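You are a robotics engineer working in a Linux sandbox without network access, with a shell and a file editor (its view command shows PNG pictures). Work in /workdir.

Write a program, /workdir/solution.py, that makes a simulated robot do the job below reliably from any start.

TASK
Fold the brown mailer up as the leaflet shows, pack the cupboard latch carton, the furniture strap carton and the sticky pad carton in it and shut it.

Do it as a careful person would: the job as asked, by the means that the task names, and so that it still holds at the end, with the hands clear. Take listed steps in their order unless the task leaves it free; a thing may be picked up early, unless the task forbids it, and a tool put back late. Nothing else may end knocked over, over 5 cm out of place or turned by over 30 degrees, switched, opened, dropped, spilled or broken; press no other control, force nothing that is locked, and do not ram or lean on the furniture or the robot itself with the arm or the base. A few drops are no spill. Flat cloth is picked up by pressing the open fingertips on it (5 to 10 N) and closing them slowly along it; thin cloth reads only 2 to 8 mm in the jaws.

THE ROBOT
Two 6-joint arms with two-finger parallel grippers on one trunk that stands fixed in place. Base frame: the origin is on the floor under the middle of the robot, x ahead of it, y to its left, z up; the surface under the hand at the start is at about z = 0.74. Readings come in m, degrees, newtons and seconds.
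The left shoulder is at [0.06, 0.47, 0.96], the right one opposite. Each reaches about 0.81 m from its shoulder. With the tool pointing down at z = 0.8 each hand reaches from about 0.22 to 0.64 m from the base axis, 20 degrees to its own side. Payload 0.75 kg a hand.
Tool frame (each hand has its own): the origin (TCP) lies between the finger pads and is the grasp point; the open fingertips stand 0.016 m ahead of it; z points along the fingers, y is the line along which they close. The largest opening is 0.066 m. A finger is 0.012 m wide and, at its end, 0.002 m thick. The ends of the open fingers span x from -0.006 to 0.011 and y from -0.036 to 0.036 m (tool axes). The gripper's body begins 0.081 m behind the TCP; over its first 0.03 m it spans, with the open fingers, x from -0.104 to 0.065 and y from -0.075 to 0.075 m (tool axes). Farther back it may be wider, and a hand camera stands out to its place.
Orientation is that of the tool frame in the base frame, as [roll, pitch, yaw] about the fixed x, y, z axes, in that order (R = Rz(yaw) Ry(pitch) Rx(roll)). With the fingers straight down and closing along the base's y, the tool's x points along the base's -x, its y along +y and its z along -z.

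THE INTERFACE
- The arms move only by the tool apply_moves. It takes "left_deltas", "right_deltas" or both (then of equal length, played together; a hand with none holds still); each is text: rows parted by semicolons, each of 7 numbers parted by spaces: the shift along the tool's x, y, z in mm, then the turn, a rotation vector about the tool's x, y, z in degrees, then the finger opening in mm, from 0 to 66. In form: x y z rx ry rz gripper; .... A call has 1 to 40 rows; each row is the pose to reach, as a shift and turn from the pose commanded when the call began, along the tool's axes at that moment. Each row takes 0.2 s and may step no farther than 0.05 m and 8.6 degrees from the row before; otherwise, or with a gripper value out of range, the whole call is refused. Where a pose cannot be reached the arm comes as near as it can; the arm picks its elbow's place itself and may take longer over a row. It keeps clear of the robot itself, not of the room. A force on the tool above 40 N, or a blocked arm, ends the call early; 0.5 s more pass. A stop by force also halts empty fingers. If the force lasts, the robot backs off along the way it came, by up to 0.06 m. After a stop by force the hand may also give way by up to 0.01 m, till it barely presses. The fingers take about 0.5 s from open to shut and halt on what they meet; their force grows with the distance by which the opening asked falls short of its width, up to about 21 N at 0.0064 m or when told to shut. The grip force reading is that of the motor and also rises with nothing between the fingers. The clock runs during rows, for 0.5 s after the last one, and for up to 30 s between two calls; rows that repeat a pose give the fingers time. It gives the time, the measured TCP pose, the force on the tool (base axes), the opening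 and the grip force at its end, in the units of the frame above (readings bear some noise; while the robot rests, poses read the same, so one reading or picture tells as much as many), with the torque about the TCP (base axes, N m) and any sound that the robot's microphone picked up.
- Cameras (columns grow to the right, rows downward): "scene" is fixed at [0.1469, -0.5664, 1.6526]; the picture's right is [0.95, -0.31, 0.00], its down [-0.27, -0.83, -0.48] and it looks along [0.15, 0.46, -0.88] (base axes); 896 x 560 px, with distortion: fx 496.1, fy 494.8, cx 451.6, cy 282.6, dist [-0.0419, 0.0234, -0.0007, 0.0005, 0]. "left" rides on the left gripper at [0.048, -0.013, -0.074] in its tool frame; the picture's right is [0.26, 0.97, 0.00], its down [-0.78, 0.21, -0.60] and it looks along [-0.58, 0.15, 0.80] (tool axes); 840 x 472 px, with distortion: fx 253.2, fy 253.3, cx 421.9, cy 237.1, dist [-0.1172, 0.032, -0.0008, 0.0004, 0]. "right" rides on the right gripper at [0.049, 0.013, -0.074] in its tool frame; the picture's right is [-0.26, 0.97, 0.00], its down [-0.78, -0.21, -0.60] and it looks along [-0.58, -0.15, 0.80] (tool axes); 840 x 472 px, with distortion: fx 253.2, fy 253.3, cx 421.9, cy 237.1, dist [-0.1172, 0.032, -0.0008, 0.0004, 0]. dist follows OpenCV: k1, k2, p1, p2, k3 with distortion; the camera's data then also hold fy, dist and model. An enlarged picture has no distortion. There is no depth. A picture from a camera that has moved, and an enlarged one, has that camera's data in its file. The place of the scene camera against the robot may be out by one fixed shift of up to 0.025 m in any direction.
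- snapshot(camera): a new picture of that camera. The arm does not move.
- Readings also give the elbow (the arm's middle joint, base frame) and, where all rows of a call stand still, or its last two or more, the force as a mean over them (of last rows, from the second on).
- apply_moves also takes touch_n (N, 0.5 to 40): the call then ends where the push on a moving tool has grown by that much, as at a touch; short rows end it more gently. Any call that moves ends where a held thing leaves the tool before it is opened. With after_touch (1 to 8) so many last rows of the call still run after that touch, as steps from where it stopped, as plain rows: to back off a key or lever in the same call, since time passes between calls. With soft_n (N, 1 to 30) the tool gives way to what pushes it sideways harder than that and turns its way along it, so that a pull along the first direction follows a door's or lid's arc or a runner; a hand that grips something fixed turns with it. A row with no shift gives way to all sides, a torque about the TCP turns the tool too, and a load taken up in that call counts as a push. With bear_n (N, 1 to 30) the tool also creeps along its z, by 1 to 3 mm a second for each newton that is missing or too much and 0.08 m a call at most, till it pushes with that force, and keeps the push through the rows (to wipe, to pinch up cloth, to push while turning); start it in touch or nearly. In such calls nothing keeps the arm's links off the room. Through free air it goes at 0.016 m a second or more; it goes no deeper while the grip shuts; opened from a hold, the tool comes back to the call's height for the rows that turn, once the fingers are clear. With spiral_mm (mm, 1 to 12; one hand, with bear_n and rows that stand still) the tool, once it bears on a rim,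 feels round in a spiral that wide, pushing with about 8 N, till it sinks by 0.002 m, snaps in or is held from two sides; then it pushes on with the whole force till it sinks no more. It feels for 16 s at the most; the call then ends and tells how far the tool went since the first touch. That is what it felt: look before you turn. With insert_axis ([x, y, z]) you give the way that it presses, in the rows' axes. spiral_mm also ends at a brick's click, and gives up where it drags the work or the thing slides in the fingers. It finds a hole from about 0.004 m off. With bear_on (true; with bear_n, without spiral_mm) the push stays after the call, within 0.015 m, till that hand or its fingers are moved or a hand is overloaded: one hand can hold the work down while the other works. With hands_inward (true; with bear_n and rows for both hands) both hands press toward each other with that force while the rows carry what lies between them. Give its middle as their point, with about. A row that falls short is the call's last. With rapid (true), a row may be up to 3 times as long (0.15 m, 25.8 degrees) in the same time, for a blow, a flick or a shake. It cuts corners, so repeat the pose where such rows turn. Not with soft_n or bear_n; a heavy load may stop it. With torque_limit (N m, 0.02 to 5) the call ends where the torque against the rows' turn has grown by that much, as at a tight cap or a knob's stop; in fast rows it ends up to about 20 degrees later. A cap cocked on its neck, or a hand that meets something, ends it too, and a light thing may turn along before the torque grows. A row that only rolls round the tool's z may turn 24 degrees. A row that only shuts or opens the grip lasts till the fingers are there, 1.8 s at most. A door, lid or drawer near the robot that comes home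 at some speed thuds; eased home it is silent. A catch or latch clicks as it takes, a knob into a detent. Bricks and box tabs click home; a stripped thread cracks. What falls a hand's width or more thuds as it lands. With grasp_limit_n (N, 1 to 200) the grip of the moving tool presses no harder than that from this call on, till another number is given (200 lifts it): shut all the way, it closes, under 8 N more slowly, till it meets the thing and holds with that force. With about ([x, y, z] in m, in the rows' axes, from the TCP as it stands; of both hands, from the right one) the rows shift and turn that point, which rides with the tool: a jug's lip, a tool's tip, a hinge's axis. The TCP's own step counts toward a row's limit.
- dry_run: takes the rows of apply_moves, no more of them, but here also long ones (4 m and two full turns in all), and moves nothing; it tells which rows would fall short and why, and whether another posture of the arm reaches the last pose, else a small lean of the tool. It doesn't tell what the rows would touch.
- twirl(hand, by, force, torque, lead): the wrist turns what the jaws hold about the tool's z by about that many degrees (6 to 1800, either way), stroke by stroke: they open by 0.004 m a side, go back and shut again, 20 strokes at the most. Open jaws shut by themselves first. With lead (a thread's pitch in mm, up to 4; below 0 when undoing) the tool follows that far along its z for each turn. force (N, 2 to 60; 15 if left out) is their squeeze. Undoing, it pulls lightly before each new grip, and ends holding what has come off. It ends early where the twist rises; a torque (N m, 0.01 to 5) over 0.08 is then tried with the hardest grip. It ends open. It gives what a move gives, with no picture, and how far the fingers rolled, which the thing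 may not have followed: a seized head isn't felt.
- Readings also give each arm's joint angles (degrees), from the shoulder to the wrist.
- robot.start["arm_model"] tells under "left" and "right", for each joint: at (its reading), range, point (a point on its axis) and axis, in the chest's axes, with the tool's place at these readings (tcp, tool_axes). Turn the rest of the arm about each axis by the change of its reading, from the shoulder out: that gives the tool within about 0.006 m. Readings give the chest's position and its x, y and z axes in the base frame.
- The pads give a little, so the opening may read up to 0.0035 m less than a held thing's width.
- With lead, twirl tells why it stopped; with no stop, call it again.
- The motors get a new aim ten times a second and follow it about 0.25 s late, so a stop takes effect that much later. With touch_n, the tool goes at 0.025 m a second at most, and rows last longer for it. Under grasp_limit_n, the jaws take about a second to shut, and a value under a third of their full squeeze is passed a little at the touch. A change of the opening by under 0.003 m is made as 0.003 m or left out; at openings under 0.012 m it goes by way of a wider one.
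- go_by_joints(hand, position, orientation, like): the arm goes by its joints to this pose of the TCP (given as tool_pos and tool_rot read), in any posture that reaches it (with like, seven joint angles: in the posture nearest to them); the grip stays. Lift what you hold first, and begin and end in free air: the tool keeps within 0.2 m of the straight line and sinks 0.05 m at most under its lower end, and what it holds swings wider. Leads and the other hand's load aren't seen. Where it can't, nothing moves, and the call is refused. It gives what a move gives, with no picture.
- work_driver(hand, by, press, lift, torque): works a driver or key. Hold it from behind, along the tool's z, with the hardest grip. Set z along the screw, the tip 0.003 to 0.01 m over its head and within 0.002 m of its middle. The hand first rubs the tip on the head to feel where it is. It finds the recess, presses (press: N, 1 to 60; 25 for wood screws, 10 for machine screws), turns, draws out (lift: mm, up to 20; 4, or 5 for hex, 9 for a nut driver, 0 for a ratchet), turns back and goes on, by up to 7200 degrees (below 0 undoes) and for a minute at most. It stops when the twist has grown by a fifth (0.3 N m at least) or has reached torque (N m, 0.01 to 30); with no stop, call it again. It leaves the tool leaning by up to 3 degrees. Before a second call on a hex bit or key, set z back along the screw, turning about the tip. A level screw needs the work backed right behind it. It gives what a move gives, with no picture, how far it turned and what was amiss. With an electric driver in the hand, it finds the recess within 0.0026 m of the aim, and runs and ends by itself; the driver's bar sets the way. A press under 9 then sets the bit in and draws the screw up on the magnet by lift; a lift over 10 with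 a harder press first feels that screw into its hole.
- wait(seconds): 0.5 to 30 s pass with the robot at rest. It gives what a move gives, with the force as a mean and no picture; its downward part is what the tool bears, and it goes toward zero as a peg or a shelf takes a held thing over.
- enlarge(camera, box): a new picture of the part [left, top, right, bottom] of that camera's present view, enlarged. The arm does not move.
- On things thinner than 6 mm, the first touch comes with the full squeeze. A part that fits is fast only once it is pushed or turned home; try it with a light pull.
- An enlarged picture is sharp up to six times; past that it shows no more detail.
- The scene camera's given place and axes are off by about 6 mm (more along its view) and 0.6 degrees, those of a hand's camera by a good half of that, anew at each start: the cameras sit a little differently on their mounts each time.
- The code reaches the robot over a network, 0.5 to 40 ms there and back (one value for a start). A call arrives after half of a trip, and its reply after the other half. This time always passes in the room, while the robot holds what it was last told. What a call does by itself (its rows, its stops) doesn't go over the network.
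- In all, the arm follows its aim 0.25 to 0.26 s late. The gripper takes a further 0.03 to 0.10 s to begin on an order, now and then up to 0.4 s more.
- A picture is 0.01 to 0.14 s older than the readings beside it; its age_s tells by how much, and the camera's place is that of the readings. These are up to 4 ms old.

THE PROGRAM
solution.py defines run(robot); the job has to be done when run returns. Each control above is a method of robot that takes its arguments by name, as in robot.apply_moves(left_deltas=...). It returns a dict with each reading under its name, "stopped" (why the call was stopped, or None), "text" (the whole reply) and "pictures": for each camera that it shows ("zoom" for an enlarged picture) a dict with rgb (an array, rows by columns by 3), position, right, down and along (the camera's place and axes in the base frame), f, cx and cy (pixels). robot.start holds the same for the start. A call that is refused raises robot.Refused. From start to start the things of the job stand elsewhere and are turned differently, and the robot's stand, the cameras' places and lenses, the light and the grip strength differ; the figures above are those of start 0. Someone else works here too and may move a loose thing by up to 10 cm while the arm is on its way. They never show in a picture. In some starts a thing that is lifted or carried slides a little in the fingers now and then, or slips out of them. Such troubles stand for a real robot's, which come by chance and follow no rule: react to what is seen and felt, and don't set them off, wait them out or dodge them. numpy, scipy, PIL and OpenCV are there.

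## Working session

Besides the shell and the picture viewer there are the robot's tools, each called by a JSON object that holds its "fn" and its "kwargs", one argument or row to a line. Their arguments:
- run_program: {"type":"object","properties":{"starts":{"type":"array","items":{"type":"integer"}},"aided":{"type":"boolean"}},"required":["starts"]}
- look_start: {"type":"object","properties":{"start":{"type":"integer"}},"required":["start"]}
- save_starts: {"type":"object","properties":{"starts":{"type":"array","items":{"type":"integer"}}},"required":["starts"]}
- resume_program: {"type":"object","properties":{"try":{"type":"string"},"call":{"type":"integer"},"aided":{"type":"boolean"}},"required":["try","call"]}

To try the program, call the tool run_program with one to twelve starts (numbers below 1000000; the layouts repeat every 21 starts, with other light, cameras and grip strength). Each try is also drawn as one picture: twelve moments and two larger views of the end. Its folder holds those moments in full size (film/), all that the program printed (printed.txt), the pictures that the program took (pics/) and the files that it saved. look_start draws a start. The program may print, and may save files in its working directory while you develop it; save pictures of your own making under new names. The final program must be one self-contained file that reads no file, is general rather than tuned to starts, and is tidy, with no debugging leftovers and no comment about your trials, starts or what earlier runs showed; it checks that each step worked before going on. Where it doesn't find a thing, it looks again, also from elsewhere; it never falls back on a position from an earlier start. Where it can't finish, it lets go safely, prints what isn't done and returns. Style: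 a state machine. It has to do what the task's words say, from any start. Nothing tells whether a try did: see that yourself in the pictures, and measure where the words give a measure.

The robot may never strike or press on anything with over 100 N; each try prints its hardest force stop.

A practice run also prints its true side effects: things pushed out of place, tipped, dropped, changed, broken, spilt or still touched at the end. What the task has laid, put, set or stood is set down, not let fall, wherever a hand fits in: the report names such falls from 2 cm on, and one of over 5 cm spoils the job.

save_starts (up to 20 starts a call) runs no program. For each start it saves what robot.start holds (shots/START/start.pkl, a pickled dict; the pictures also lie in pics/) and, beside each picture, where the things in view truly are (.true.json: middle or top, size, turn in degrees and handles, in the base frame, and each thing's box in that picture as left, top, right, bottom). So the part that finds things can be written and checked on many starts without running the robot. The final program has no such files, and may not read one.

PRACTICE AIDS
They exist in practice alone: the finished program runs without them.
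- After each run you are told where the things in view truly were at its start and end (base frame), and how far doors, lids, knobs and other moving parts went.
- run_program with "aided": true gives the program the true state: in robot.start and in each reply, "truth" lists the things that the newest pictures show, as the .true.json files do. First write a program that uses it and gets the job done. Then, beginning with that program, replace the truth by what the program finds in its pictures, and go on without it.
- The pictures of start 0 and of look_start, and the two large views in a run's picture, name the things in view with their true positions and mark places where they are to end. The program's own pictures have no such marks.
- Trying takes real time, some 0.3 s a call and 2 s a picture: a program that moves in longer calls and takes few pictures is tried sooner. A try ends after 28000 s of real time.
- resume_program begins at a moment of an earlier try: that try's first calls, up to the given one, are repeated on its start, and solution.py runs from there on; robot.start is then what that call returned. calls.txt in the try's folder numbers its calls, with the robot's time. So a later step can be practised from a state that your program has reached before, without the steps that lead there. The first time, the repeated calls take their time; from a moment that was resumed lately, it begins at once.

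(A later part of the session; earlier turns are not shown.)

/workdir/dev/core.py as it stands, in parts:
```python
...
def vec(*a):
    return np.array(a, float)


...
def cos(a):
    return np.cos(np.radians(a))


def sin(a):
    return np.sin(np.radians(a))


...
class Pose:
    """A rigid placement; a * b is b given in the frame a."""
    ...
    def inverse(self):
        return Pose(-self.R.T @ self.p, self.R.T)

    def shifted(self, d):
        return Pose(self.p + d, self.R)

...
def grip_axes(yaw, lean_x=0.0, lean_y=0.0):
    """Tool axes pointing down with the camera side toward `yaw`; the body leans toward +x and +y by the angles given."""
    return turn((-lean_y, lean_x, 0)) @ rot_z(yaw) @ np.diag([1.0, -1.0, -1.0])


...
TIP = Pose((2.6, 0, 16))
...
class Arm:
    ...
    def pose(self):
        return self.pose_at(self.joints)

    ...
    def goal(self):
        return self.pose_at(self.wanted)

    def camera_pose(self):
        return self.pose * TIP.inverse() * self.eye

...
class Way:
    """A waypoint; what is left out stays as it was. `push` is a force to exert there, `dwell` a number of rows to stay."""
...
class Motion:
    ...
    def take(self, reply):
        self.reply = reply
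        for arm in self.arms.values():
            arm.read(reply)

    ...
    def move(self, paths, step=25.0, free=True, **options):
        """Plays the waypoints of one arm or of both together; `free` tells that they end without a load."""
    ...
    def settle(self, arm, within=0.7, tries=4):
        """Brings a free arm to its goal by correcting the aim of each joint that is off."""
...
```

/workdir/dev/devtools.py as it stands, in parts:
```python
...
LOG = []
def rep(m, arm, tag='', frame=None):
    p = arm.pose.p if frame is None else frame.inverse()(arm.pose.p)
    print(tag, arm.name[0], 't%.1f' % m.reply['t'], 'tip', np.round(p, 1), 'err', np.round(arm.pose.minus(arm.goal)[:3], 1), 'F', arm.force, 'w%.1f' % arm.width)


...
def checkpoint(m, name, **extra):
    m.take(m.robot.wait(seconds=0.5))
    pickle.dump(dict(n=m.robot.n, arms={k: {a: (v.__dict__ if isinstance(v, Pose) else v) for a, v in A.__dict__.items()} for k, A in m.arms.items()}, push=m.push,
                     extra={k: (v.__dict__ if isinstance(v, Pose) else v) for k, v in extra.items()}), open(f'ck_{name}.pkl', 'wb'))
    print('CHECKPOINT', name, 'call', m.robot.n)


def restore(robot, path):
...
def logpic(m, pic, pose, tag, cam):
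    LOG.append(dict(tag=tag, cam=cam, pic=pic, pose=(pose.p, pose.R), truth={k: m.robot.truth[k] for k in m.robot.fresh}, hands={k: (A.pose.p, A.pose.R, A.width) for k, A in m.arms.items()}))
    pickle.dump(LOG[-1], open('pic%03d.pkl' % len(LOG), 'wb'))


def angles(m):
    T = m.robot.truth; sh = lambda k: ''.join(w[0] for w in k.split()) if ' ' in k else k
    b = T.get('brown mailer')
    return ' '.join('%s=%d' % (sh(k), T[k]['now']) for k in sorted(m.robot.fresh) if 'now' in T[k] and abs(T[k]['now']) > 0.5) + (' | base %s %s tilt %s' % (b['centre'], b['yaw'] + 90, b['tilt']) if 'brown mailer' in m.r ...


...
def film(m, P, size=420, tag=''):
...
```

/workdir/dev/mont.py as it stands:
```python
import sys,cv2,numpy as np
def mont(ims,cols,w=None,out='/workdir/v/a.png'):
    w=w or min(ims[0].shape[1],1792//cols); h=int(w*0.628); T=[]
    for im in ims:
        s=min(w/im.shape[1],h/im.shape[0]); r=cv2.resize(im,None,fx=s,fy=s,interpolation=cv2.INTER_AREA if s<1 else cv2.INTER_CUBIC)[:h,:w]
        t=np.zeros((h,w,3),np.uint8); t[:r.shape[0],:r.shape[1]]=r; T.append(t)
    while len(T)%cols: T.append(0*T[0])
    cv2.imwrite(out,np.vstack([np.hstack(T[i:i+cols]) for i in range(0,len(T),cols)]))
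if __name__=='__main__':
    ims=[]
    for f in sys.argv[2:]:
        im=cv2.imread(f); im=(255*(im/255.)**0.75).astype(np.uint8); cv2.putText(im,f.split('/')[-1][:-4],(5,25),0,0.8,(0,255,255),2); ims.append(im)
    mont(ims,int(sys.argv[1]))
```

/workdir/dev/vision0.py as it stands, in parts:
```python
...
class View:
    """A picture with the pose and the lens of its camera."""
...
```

View /workdir/shots/2/pics/000_scene.png

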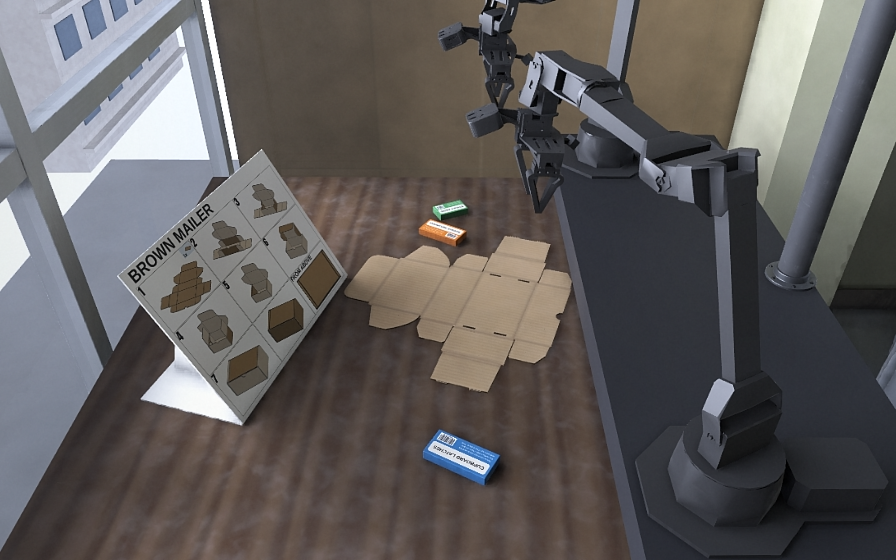

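```bash
cd /workdir/dev; cat > e2.py <<'EOF'
def fpose(point, R, width, which):
    return Pose(np.array(point,float) - R @ (0, which*(width/2+0.85), 0), R)

def run(robot):
    m,ex=restore(robot,'/workdir/runs/009_start2/ck_cal.pkl'); B=ex['blank']; L,R=m.arms['left'],m.arms['right']
    P=lambda u,v,z,*a: B*Pose((u,v,z),grip_axes(*a))
    m.move({R:[Way(P(0,-30,60,-90,0,-15),30),P(0,-30,12,-90,0,-15)]},step=30)
    m.settle(R)
    m.move({R:[Way(P(0,-30,3,-90,0,-15),step=4),Way(push=(0,0,-8))]}); rep(m,R,'press',B)
    A=grip_axes(180,0,35); w=30
    F=lambda u,v,z: B*fpose((u,v,z),A,w,1)
    m.move({L:[Way(F(0,245,50),w),F(0,245,8)]},step=30); m.settle(L)
    m.move({L:[Way(F(0,245,0.5),step=3),Way(push=(0,0,-2))]}); rep(m,L,'table',B)
    C=B((0,190,30))
    film(m,C,260,'table')
    checkpoint(m,'a',blank=B)
    for v in (238,234,230,226,220,210):
        m.move({L:[Way(F(0,v,0.5),step=2)]}); rep(m,L,'v%d'%v,B)
        film(m,C,260,'v%d'%v)
EOF
cat core.py vision0.py devtools.py e2.py > ../solution.py
```

```text
(no output)
```

{"fn": "resume_program", "kwargs": {
  "try": "009_start2",
  "call": 95,
  "aided": true
}}

```text
start 2: the program ran to its end; ended at 117 s after 27 calls; force stops 0; side effects: mailer is still touched; mailer left inner is still touched; picture: runs/010_start2/film.png
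truly, at the start (base frame, m): brown mailer middle [0.323, -0.035, 0.741], turned -109.0 degrees; cupboard latch carton middle [0.394, 0.347, 0.748], turned -29.0 degrees; brown mailer inside top [0.327, -0.036, 0.743], turned -109.0 degrees; furniture strap carton middle [0.433, -0.279, 0.748], turned 149.0 degrees; sticky pad carton middle [0.417, -0.375, 0.748], turned 26.0 degrees; brown mailer left front ear middle [0.275, 0.103, 0.741], turned to -0.0 degrees (shut 90.0, open 0.0); brown mailer left outer wall middle [0.364, 0.087, 0.741], turned to -0.0 degrees (shut 90.0, open 0.0); brown mailer front wall middle [0.237, -0.006, 0.741], turned to 0.0 degrees (shut 90.0, open 0.0); brown mailer left wall top middle [0.376, 0.123, 0.741], turned to 0.0 degrees (shut 90.0, open 0.0); brown mailer left inner wall middle [0.388, 0.158, 0.741], turned to 0.0 degrees (shut 90.0, open 0.0); brown mailer right inner wall middle [0.258, -0.227, 0.741], turned to 0.0 degrees (shut 90.0, open 0.0); brown mailer right wall top middle [0.27, -0.192, 0.741], turned to 0.0 degrees (shut 90.0, open 0.0); brown mailer right back ear middle [0.371, -0.172, 0.741], turned to 0.0 degrees (shut 90.0, open 0.0); brown mailer right outer wall middle [0.282, -0.156, 0.741], turned to -0.0 degrees (shut 90.0, open 0.0); brown mailer left back ear middle [0.445, 0.046, 0.741], turned to 0.0 degrees (shut 90.0, open 0.0); brown mailer right lid wing middle [0.459, -0.194, 0.741], turned to 0.0 degrees (shut 90.0, open 0.0)
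truly, at the end (base frame, m): brown mailer middle [0.323, -0.037, 0.741], turned -109.0 degrees; cupboard latch carton middle [0.394, 0.347, 0.748], turned -29.0 degrees; brown mailer inside top [0.327, -0.038, 0.743], turned -109.0 degrees; furniture strap carton middle [0.433, -0.279, 0.748], turned 149.0 degrees; sticky pad carton middle [0.417, -0.375, 0.748], turned 26.0 degrees; brown mailer left inner wall middle [0.389, 0.155, 0.742], turned to 0.0 degrees (shut 90.0, open 0.0); brown mailer left wall top middle [0.377, 0.12, 0.742], turned to 0.0 degrees (shut 90.0, open 0.0); brown mailer front wall middle [0.237, -0.007, 0.742], turned to 0.0 degrees (shut 90.0, open 0.0); brown mailer right outer wall middle [0.281, -0.158, 0.742], turned to 0.0 degrees (shut 90.0, open 0.0); brown mailer back wall middle [0.409, -0.066, 0.742], turned to 0.0 degrees (shut 90.0, open 0.0); brown mailer left outer wall middle [0.365, 0.084, 0.741], turned to -0.0 degrees (shut 90.0, open 0.0); brown mailer right front ear middle [0.201, -0.116, 0.742], turned to 0.0 degrees (shut 90.0, open 0.0); brown mailer right back ear middle [0.37, -0.175, 0.742], turned to 0.0 degrees (shut 90.0, open 0.0); brown mailer right wall top middle [0.269, -0.193, 0.742], turned to 0.0 degrees (shut 90.0, open 0.0); brown mailer left back ear middle [0.445, 0.043, 0.742], turned to 0.0 degrees (shut 90.0, open 0.0); brown mailer left front ear middle [0.276, 0.101, 0.742], turned to 0.0 degrees (shut 90.0, open 0.0)
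truly, parts that move: brown mailer left front ear turns from 90 (shut) to 0 (open) degrees: -0 at the start, -0 to -0 on the way, 0 at the end; brown mailer left outer wall turns from 90 (shut) to 0 (open) degrees: -0 at the start, -0 to -0 on the way, -0 at the end; brown mailer front wall turns from 90 (shut) to 0 (open) degrees: 0 at the start, 0 to 0 on the way, 0 at the end; brown mailer left wall top turns from 90 (shut) to 0 (open) degrees: 0 at the start, 0 to 0 on the way, 0 at the end; brown mailer left inner wall turns from 90 (shut) to 0 (open) degrees: 0 at the start, 0 to 0 on the way, 0 at the end; brown mailer right inner wall turns from 90 (shut) to 0 (open) degrees: 0 at the start, 0 to 0 on the way, 0 at the end; brown mailer right wall top turns from 90 (shut) to 0 (open) degrees: 0 at the start, 0 to 0 on the way, 0 at the end; brown mailer right back ear turns from 90 (shut) to 0 (open) degrees: 0 at the start, 0 to 0 on the way, 0 at the end
press r t101.8 tip [ -0.7 -31.    3.2] err [-1.  -0.7  0.2] F [ 0.2 -0.8 13.1] w30.1
table l t108.4 tip [  0.9 233.2   9.8] err [1.2 0.8 0.2] F [-2.2  2.2  3.8] w29.8
  [1 table]  | base [0.323, -0.035, 0.741] -19.0 tilt 0
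CHECKPOINT a call 110
v238 l t110.9 tip [  1.3 232.9   9.8] err [3.7 7.1 0.2] F [-4.1  7.2  9.9] w29.5
  [2 v238]  | base [0.323, -0.035, 0.741] -19.0 tilt 0
v234 l t111.8 tip [  1.5 232.6   9.7] err [ 5.1 10.5  0.1] F [-4.6  9.3 12.6] w29.5
  [3 v234]  | base [0.323, -0.035, 0.741] -19.0 tilt 0
v230 l t112.9 tip [  1.9 232.2   9.8] err [ 6.6 13.9  0.2] F [-7.4 11.7 13.5] w29.8
  [4 v230]  | base [0.323, -0.035, 0.741] -19.0 tilt 0
v226 l t113.8 tip [  4.6 229.5  10.2] err [ 9.5 14.3  0.6] F [-5.1 11.9 12.8] w29.8
  [5 v226]  | base [0.323, -0.035, 0.741] -19.0 tilt 0
v220 l t115.0 tip [  6.  222.   10.2] err [10.3 12.4  0.6] F [-3.5  8.1  7.6] w30.4
  [6 v220]  | base [0.323, -0.035, 0.741] -19.0 tilt 0
v210 l t116.6 tip [  8.1 220.1  10. ] err [14.9 19.4  0.4] F [-4.  13.2 10.8] w31.0
  [7 v210]  | base [0.323, -0.037, 0.741] -19.0 tilt 0
```

```bash
cd /workdir/runs/010_start2; python3 /workdir/dev/mont.py 2 f001* f005* f006* f007*
```

```text
(no output)
```

View /workdir/v/a.png

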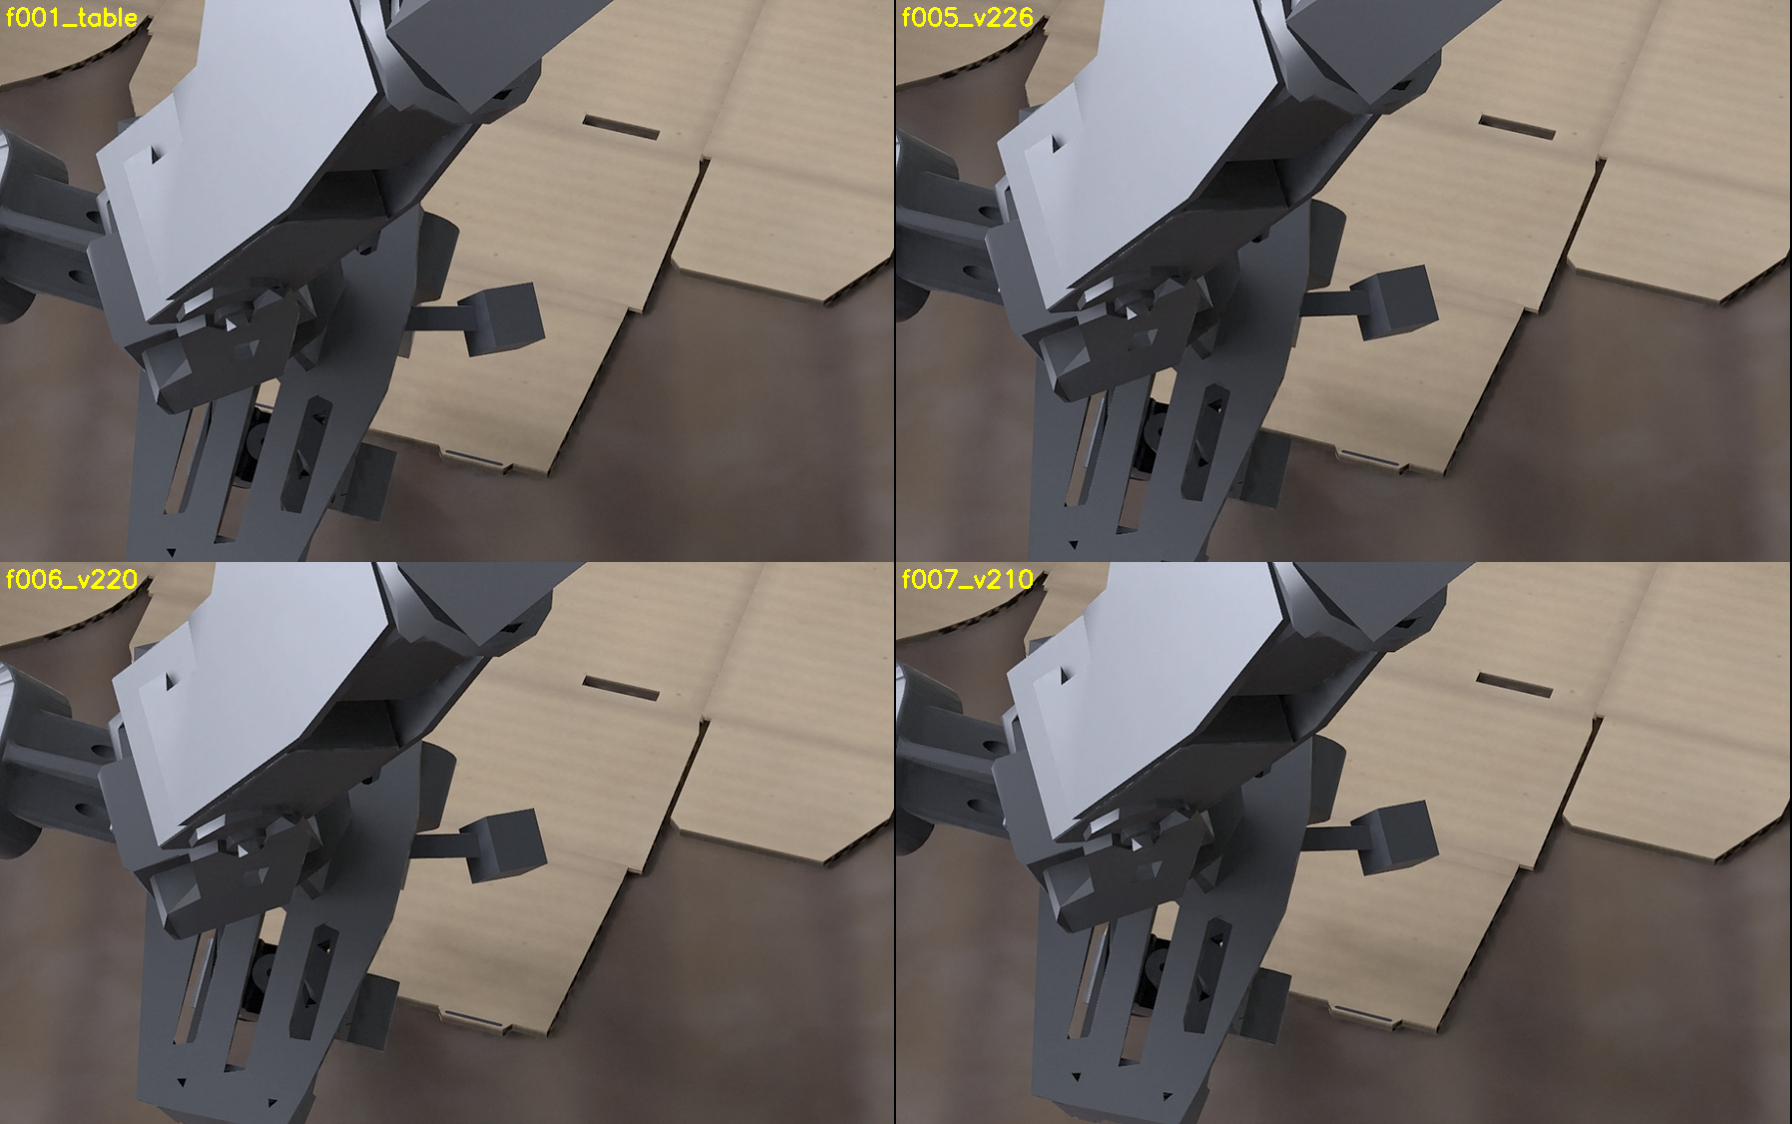

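```bash
cd /workdir/dev; cat >> devtools.py <<'EOF'


def fpose(point, R, width, which):
    return Pose(np.array(point, float) - R @ (0, which * (width / 2 + 0.85), 0), R)


def peek(m, arm, tag='', half=130):
    v = View(m.robot.start['pictures'][arm.name], arm.eye) if 'pictures' in m.robot.start and arm.name in m.robot.start['pictures'] else None
    c = vec(421.9, 237.1) + 253.2 * (lambda q: q[:2] / q[2])(arm.eye.inverse()(TIP.p))
    r = m.robot.enlarge(camera=arm.name, box=[int(x) for x in (c[0] - half, c[1] - half * .75, c[0] + half, c[1] + half * .45)])
    logpic(m, r['pictures']['zoom'], arm.camera_pose(), tag, arm.name + 'z')
    cv2.imwrite('f%03d_%s.png' % (len(LOG), tag), np.ascontiguousarray(r['pictures']['zoom']['rgb'][:, :, ::-1]))
    print('  [%d %s]' % (len(LOG), tag), angles(m))
EOF
cat > e2.py <<'EOF'
def run(robot):
    m,ex=restore(robot,'/workdir/runs/010_start2/ck_a.pkl'); B=ex['blank']; L,R=m.arms['left'],m.arms['right']
    A=grip_axes(180,0,35); w=30
    F=lambda u,v,z: B*fpose((u,v,z),A,w,1)
    def fin(tag): print(tag,'finger',B.inverse()(L.pose((0,L.width/2+.85,0))),'F',B.R.T@L.force)
    m.move({L:[Way(F(0,245,3),push=(0,0,0))]}); fin('up')
    m.move({L:[Way(F(0,237,2),step=2)]}); fin('near'); peek(m,L,'near')
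    m.move({L:[Way(F(0,235,0.5),step=1,push=B.R@(0,-4,0))]}); fin('push'); peek(m,L,'push')
    for z in (2,4,7,12,20):
        m.move({L:[Way(F(0,235,z),step=1)]}); fin('z%d'%z); peek(m,L,'z%d'%z)
EOF
cat core.py vision0.py devtools.py e2.py > ../solution.py
```

```text
(no output)
```

{"fn": "resume_program", "kwargs": {
  "try": "010_start2",
  "call": 110,
  "aided": true
}}

```text
start 2: the program ran to its end; ended at 120 s after 15 calls; force stops 0; side effects: mailer is still touched; picture: runs/011_start2/film.png
truly, at the start (base frame, m): brown mailer middle [0.323, -0.035, 0.741], turned -109.0 degrees; cupboard latch carton middle [0.394, 0.347, 0.748], turned -29.0 degrees; brown mailer inside top [0.327, -0.036, 0.743], turned -109.0 degrees; furniture strap carton middle [0.433, -0.279, 0.748], turned 149.0 degrees; sticky pad carton middle [0.417, -0.375, 0.748], turned 26.0 degrees; brown mailer left front ear middle [0.275, 0.103, 0.741], turned to -0.0 degrees (shut 90.0, open 0.0); brown mailer left outer wall middle [0.364, 0.087, 0.741], turned to -0.0 degrees (shut 90.0, open 0.0); brown mailer front wall middle [0.237, -0.006, 0.741], turned to 0.0 degrees (shut 90.0, open 0.0); brown mailer left wall top middle [0.376, 0.123, 0.741], turned to 0.0 degrees (shut 90.0, open 0.0); brown mailer left inner wall middle [0.388, 0.158, 0.741], turned to 0.0 degrees (shut 90.0, open 0.0); brown mailer right inner wall middle [0.258, -0.227, 0.741], turned to 0.0 degrees (shut 90.0, open 0.0); brown mailer right wall top middle [0.27, -0.192, 0.741], turned to 0.0 degrees (shut 90.0, open 0.0); brown mailer right back ear middle [0.371, -0.172, 0.741], turned to 0.0 degrees (shut 90.0, open 0.0); brown mailer right outer wall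 middle [0.282, -0.156, 0.741], turned to -0.0 degrees (shut 90.0, open 0.0); brown mailer left back ear middle [0.445, 0.046, 0.741], turned to 0.0 degrees (shut 90.0, open 0.0); brown mailer right lid wing middle [0.459, -0.194, 0.741], turned to 0.0 degrees (shut 90.0, open 0.0)
truly, at the end (base frame, m): brown mailer middle [0.323, -0.035, 0.741], turned -109.0 degrees; cupboard latch carton middle [0.394, 0.347, 0.748], turned -29.0 degrees; brown mailer inside top [0.327, -0.036, 0.743], turned -109.0 degrees; furniture strap carton middle [0.433, -0.279, 0.748], turned 149.0 degrees; sticky pad carton middle [0.417, -0.375, 0.748], turned 26.0 degrees; brown mailer left inner wall middle [0.388, 0.158, 0.741], turned to 0.0 degrees (shut 90.0, open 0.0); brown mailer left wall top middle [0.376, 0.123, 0.741], turned to -0.0 degrees (shut 90.0, open 0.0); brown mailer front wall middle [0.237, -0.006, 0.741], turned to 0.0 degrees (shut 90.0, open 0.0); brown mailer right outer wall middle [0.282, -0.156, 0.741], turned to 0.0 degrees (shut 90.0, open 0.0); brown mailer back wall middle [0.409, -0.064, 0.741], turned to 0.0 degrees (shut 90.0, open 0.0); brown mailer left outer wall middle [0.364, 0.087, 0.741], turned to -0.0 degrees (shut 90.0, open 0.0); brown mailer right front ear middle [0.201, -0.115, 0.741], turned to 0.0 degrees (shut 90.0, open 0.0); brown mailer right back ear middle [0.371, -0.172, 0.741], turned to 0.0 degrees (shut 90.0, open 0.0); brown mailer left back ear middle [0.445, 0.046, 0.741], turned to 0.0 degrees (shut 90.0, open 0.0); brown mailer left front ear middle [0.275, 0.103, 0.742], turned to -0.0 degrees (shut 90.0, open 0.0); brown mailer lid middle [0.494, -0.092, 0.741], turned to -0.0 degrees (shut 90.0, open 0.0)
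truly, parts that move: brown mailer left front ear turns from 90 (shut) to 0 (open) degrees: -0 at the start, -0 to -0 on the way, -0 at the end; brown mailer left outer wall turns from 90 (shut) to 0 (open) degrees: -0 at the start, -0 to 0.1 on the way, -0 at the end; brown mailer front wall turns from 90 (shut) to 0 (open) degrees: 0 at the start, 0 to 0 on the way, 0 at the end; brown mailer left wall top turns from 90 (shut) to 0 (open) degrees: 0 at the start, 0 to 0 on the way, -0 at the end; brown mailer left inner wall turns from 90 (shut) to 0 (open) degrees: 0 at the start, 0 to 0 on the way, 0 at the end; brown mailer right inner wall turns from 90 (shut) to 0 (open) degrees: 0 at the start, 0 to 0 on the way, -0 at the end; brown mailer right wall top turns from 90 (shut) to 0 (open) degrees: 0 at the start, 0 to 0 on the way, -0 at the end; brown mailer right back ear turns from 90 (shut) to 0 (open) degrees: 0 at the start, 0 to 0 on the way, 0 at the end
up finger [  0.72 245.84   3.78] F [ 3.6  -1.34 -2.6 ]
near finger [  2.5  237.17   4.  ] F [-1.93  0.74  2.1 ]
  [1 near]  | base [0.323, -0.035, 0.741] -19.0 tilt 0
push finger [  1.54 235.96   1.04] F [-4.57  2.71  2.9 ]
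  [2 push]  | base [0.323, -0.035, 0.741] -19.0 tilt 0
z2 finger [  0.57 236.36   1.57] F [ 1.11  1.73 -4.1 ]
  [3 z2]  | base [0.323, -0.035, 0.741] -19.0 tilt 0
z4 finger [  0.32 230.43   5.42] F [ 4.55 -0.08 -4.4 ]
  [4 z4]  | base [0.323, -0.035, 0.741] -19.0 tilt 0
z7 finger [ -1.96 229.6    7.3 ] F [ 4.84  0.33 -4.  ]
  [5 z7]  | base [0.323, -0.035, 0.741] -19.0 tilt 0
z12 finger [ -2.57 229.89  11.61] F [ 4.46 -0.11 -3.6 ]
  [6 z12]  | base [0.323, -0.035, 0.741] -19.0 tilt 0
z20 finger [ -2.79 229.87  20.49] F [ 5.03  0.07 -3.4 ]
  [7 z20]  | base [0.323, -0.035, 0.741] -19.0 tilt 0
```

```bash
cd /workdir/runs/011_start2; python3 /workdir/dev/mont.py 2 f001* f002* f003* f004*
```

```text
(no output)
```

View /workdir/v/a.png

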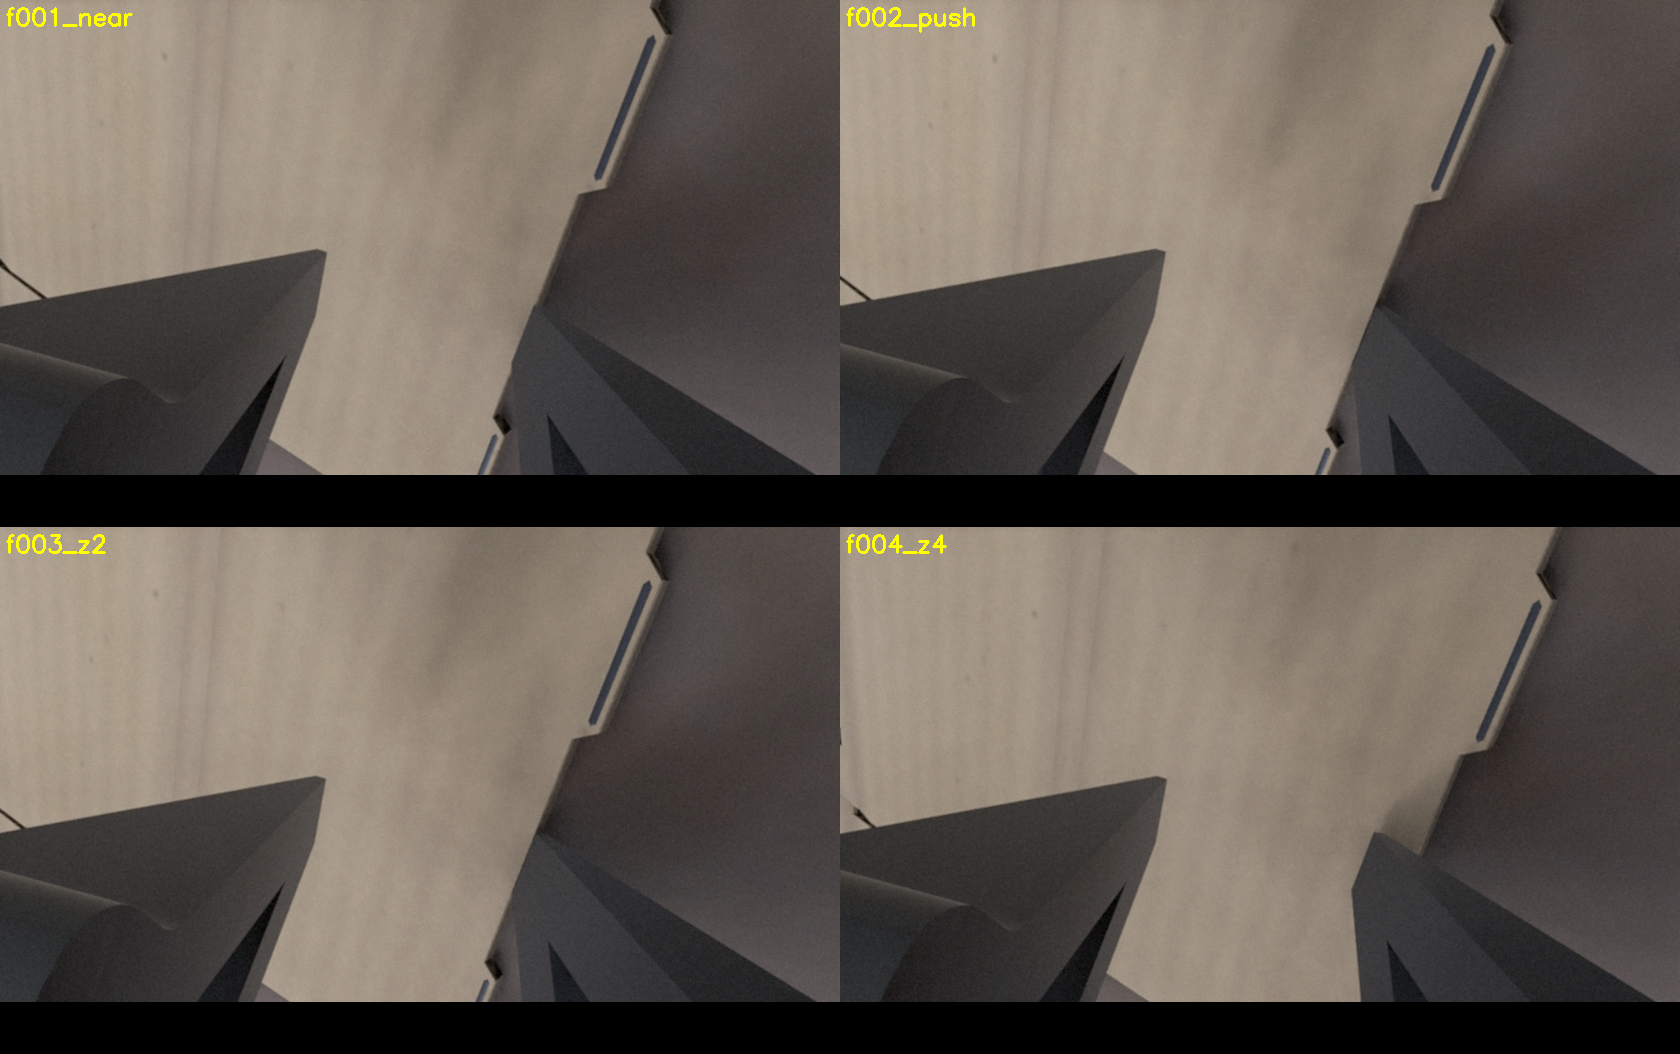

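```bash
cd /workdir/dev; cat > e2.py <<'EOF'
def run(robot):
    m,ex=restore(robot,'/workdir/runs/010_start2/ck_a.pkl'); B=ex['blank']; L,R=m.arms['left'],m.arms['right']
    def fin(tag): print(tag,'finger',B.inverse()(L.pose((0,L.width/2+.85,0))),'F',B.R.T@L.force)
    m.move({R:[Way(push=(0,0,-15))]})
    m.move({L:[Way(L.goal.shifted((0,0,10)),push=(0,0,0))]})
    for lean,w,f in ((10,50,8),(30,40,8),(50,30,8)):
        A=grip_axes(180,0,lean)
        F=lambda u,v,z: B*fpose((u,v,z),A,w,1)
        m.move({L:[Way(F(0,238,12),w,push=(0,0,0))]}); m.settle(L); fin('up')
        m.move({L:[Way(F(0,238,0),step=3),Way(push=(0,0,-2))]}); fin('down')
        m.move({L:[Way(F(0,235.5,0),push=B.R@(0,-f,0))]}); fin('push'); peek(m,L,'push%d'%lean)
        m.move({L:[Way(F(0,235.5,5),step=5),Way(F(0,233.5,20),step=8)]}); fin('lift'); peek(m,L,'lift%d'%lean)
        m.move({L:[Way(F(0,245,20),push=(0,0,0))]}); fin('off'); peek(m,L,'off%d'%lean)
EOF
cat core.py vision0.py devtools.py e2.py > ../solution.py
```

```text
(no output)
```

{"fn": "resume_program", "kwargs": {
  "try": "010_start2",
  "call": 110,
  "aided": true
}}

```text
start 2: the program ran to its end; ended at 137 s after 35 calls; force stops 0; side effects: mailer is still touched; picture: runs/012_start2/film.png
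truly, at the start (base frame, m): brown mailer middle [0.323, -0.035, 0.741], turned -109.0 degrees; cupboard latch carton middle [0.394, 0.347, 0.748], turned -29.0 degrees; brown mailer inside top [0.327, -0.036, 0.743], turned -109.0 degrees; furniture strap carton middle [0.433, -0.279, 0.748], turned 149.0 degrees; sticky pad carton middle [0.417, -0.375, 0.748], turned 26.0 degrees; brown mailer left front ear middle [0.275, 0.103, 0.741], turned to -0.0 degrees (shut 90.0, open 0.0); brown mailer left outer wall middle [0.364, 0.087, 0.741], turned to -0.0 degrees (shut 90.0, open 0.0); brown mailer front wall middle [0.237, -0.006, 0.741], turned to 0.0 degrees (shut 90.0, open 0.0); brown mailer left wall top middle [0.376, 0.123, 0.741], turned to 0.0 degrees (shut 90.0, open 0.0); brown mailer left inner wall middle [0.388, 0.158, 0.741], turned to 0.0 degrees (shut 90.0, open 0.0); brown mailer right inner wall middle [0.258, -0.227, 0.741], turned to 0.0 degrees (shut 90.0, open 0.0); brown mailer right wall top middle [0.27, -0.192, 0.741], turned to 0.0 degrees (shut 90.0, open 0.0); brown mailer right back ear middle [0.371, -0.172, 0.741], turned to 0.0 degrees (shut 90.0, open 0.0); brown mailer right outer wall middle [0.282, -0.156, 0.741], turned to -0.0 degrees (shut 90.0, open 0.0); brown mailer left back ear middle [0.445, 0.046, 0.741], turned to 0.0 degrees (shut 90.0, open 0.0); brown mailer right lid wing middle [0.459, -0.194, 0.741], turned to 0.0 degrees (shut 90.0, open 0.0)
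truly, at the end (base frame, m): brown mailer middle [0.323, -0.035, 0.741], turned -109.0 degrees; cupboard latch carton middle [0.394, 0.347, 0.748], turned -29.0 degrees; brown mailer inside top [0.327, -0.036, 0.743], turned -109.0 degrees; furniture strap carton middle [0.433, -0.279, 0.748], turned 149.0 degrees; sticky pad carton middle [0.417, -0.375, 0.748], turned 26.0 degrees; brown mailer left inner wall middle [0.388, 0.157, 0.743], turned to 0.6 degrees (shut 90.0, open 0.0); brown mailer left wall top middle [0.376, 0.122, 0.742], turned to 0.5 degrees (shut 90.0, open 0.0); brown mailer front wall middle [0.237, -0.006, 0.742], turned to 0.0 degrees (shut 90.0, open 0.0); brown mailer right outer wall middle [0.282, -0.156, 0.742], turned to 0.0 degrees (shut 90.0, open 0.0); brown mailer back wall middle [0.409, -0.064, 0.741], turned to 0.0 degrees (shut 90.0, open 0.0); brown mailer right back ear middle [0.371, -0.173, 0.742], turned to 0.0 degrees (shut 90.0, open 0.0); brown mailer left outer wall middle [0.364, 0.086, 0.742], turned to 0.5 degrees (shut 90.0, open 0.0); brown mailer right wall top middle [0.27, -0.192, 0.742], turned to -0.0 degrees (shut 90.0, open 0.0); brown mailer left back ear middle [0.445, 0.045, 0.742], turned to 0.0 degrees (shut 90.0, open 0.0); brown mailer left front ear middle [0.275, 0.103, 0.742], turned to 0.0 degrees (shut 90.0, open 0.0); brown mailer right inner wall middle [0.258, -0.227, 0.742], turned to -0.0 degrees (shut 90.0, open 0.0)
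truly, parts that move: brown mailer left front ear turns from 90 (shut) to 0 (open) degrees: -0 at the start, -0 to -0 on the way, 0 at the end; brown mailer left outer wall turns from 90 (shut) to 0 (open) degrees: -0 at the start, -0 to 7 on the way, 0.5 at the end; brown mailer front wall turns from 90 (shut) to 0 (open) degrees: 0 at the start, 0 to 0 on the way, 0 at the end; brown mailer left wall top turns from 90 (shut) to 0 (open) degrees: 0 at the start, 0 to 4.9 on the way, 0.5 at the end; brown mailer left inner wall turns from 90 (shut) to 0 (open) degrees: 0 at the start, 0 to 4.5 on the way, 0.6 at the end; brown mailer right inner wall turns from 90 (shut) to 0 (open) degrees: 0 at the start, 0 to 0 on the way, -0 at the end; brown mailer right wall top turns from 90 (shut) to 0 (open) degrees: 0 at the start, 0 to 0 on the way, -0 at the end; brown mailer right back ear turns from 90 (shut) to 0 (open) degrees: 0 at the start, 0 to 0 on the way, 0 at the end
up finger [ -0.06 237.92  11.8 ] F [-4.55  1.98  0.6 ]
down finger [  1.13 237.6   -0.2 ] F [-1.26  0.32  5.4 ]
push finger [  1.18 235.8    0.8 ] F [-4.72  6.03  1.9 ]
  [1 push10]  | base [0.323, -0.035, 0.741] -19.0 tilt 0
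lift finger [  1.78 234.01  21.11] F [-0.46  4.27 -2.8 ]
  [2 lift10] liw=4 low=4 lwt=4 | base [0.323, -0.035, 0.741] -19.0 tilt 0
off finger [ -0.75 244.99  20.55] F [ 5.88 -0.91 -3.3 ]
  [3 off10] liw=0 | base [0.323, -0.035, 0.741] -19.0 tilt 0
up finger [ -0.17 238.43  11.74] F [ 4.2  -0.62 -2.  ]
down finger [  0.02 238.15   0.64] F [-4.2   1.57  5.5 ]
push finger [  2.8  234.44   1.66] F [-5.24  3.44  2.5 ]
  [4 push30] liw=0 low=1 | base [0.323, -0.035, 0.741] -19.0 tilt 0
lift finger [  2.94 229.93  23.19] F [ 4.4   1.97 -3.7 ]
  [5 lift30] liw=4 low=7 lwt=4 | base [0.323, -0.035, 0.741] -19.0 tilt 0
off finger [ -0.58 245.18  20.42] F [ 3.13 -0.87 -2.6 ]
  [6 off30] liw=0 | base [0.323, -0.035, 0.741] -19.0 tilt 0
up finger [  0.5  238.49  12.79] F [-0.76  0.38 -3.6 ]
down finger [  0.96 237.88   0.93] F [-5.12  1.16  6.8 ]
push finger [  1.6  235.53   1.05] F [-2.64  3.55  2.8 ]
  [7 push50] liw=0 | base [0.323, -0.035, 0.741] -19.0 tilt 0
lift finger [ -4.   225.06  19.92] F [ 4.9  -0.18 -3.6 ]
  [8 lift50] liw=0 | base [0.323, -0.035, 0.741] -19.0 tilt 0
off finger [ -1.55 244.61  18.66] F [ 4.56  0.55 -4.5 ]
  [9 off50] liw=0 | base [0.323, -0.035, 0.741] -19.0 tilt 0
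```

```bash
cd /workdir/runs/012_start2; python3 /workdir/dev/mont.py 3 f001* f002* f003* f004* f005* f007*
```

```text
(no output)
```

View /workdir/v/a.png

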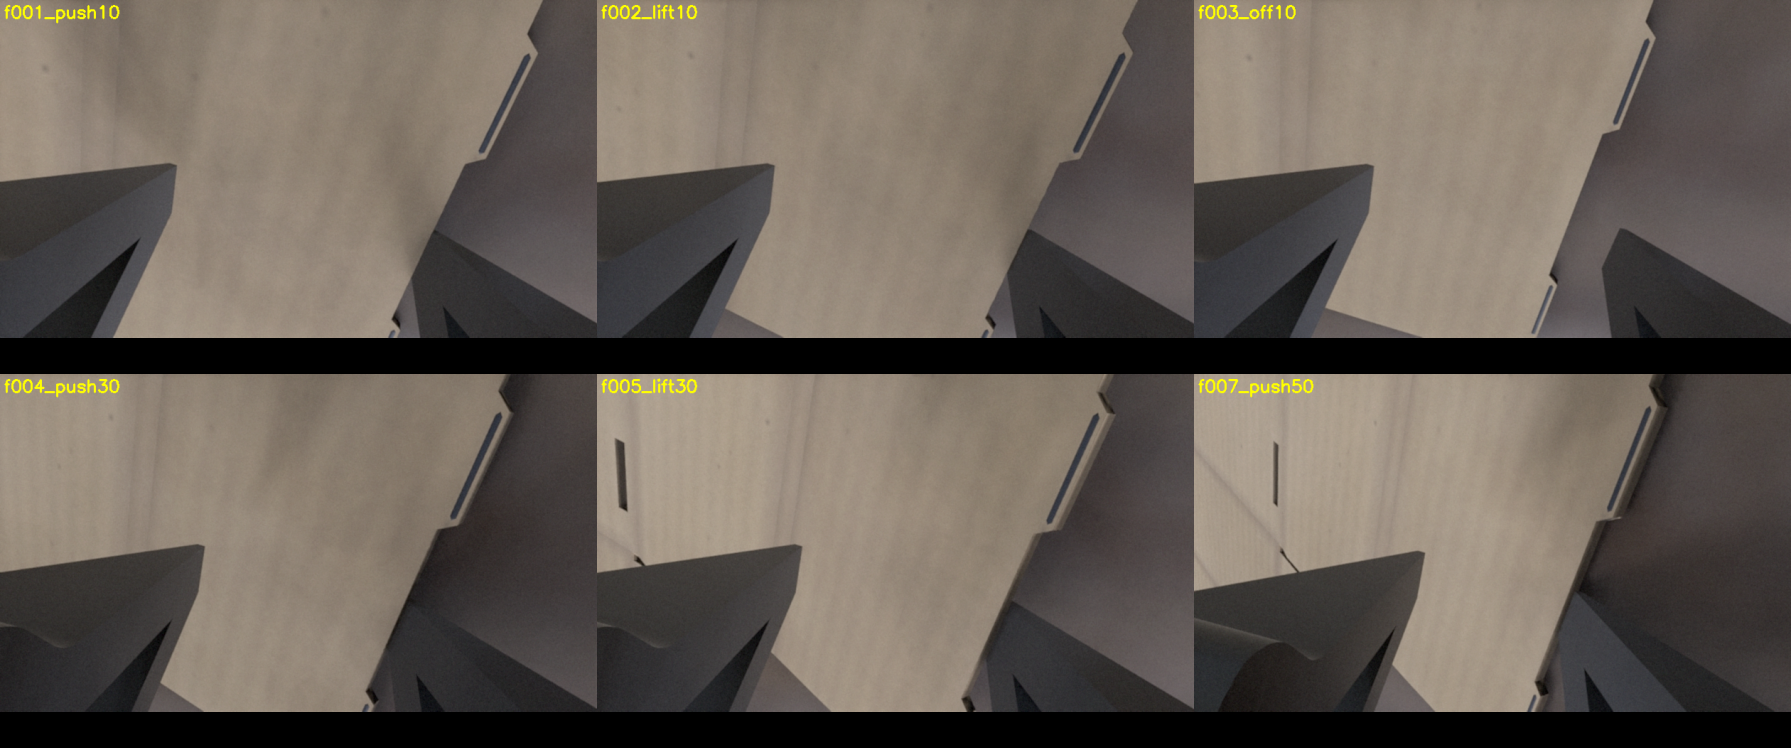

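```bash
cd /workdir/dev; cat > e2.py <<'EOF'
def run(robot):
    m,ex=restore(robot,'/workdir/runs/010_start2/ck_a.pkl'); B=ex['blank']; L,R=m.arms['left'],m.arms['right']
    P=lambda u,v,z,*a: B*Pose((u,v,z),grip_axes(*a))
    def fin(tag): print(tag,'finger',B.inverse()(L.pose((0,L.width/2+.85,0))),'F',B.R.T@L.force)
    m.move({L:[Way(L.goal.shifted((0,0,30)),push=(0,0,0))]})
    m.move({R:[Way(P(0,-30,15,-90,0,-15),push=(0,0,0)),P(85,-40,15,-90,0,-20),Way(P(85,-40,3,-90,0,-20),step=4),Way(push=(0,0,-15))]}); rep(m,R,'press',B)
    A=grip_axes(180,0,10); w=50
    F=lambda u,v,z: B*fpose((u,v,z),A,w,1)
    m.move({L:[Way(F(85,144.5,30),w),F(85,144.5,12)]}); m.settle(L); fin('up')
    m.move({L:[Way(F(85,144.5,0),step=3),Way(push=(0,0,-2))]}); fin('down')
    m.move({L:[Way(F(85,142.2,0),push=B.R@(0,-8,0))]}); fin('push')
    checkpoint(m,'b',blank=B)
    for a in (10,20,30,40):
        A=grip_axes(180,0,10+a/2)
        m.move({L:[Way(F(85,90+52.3*cos(a),1+52.3*sin(a)),push=B.R@(0,-7*cos(a),-7*sin(a)),step=5)]}); fin('a%d'%a); peek(m,L,'a%d'%a)
    m.move({L:[Way(F(85,165,34),push=(0,0,0))]}); peek(m,L,'off')
    A=grip_axes(180,0,45); w=0
    m.move({L:[Way(F(85,160,10),0),Way(F(85,150,2.5),step=5)]}); m.settle(L); fin('low')
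    m.move({L:[Way(F(85,135,2.5),step=3)]}); fin('under'); peek(m,L,'under')
    A=grip_axes(180,0,40)
    arc=lambda a,r=38: F(85,90+r*cos(a)+3*sin(a),1.4+r*sin(a)-3*cos(a))
    for top in (60,90,120,140,160):
        m.move({L:[arc(a) for a in range(20,top+1,10)]},step=8); fin('top%d'%top); peek(m,L,'top%d'%top,250)
        m.move({L:[arc(a) for a in range(top,19,-10)]+[F(85,135,4)]},step=8); peek(m,L,'rel%d'%top,250)
    m.take(m.robot.wait(seconds=20)); peek(m,L,'wait',250)
EOF
cat core.py vision0.py devtools.py e2.py > ../solution.py
```

```text
(no output)
```

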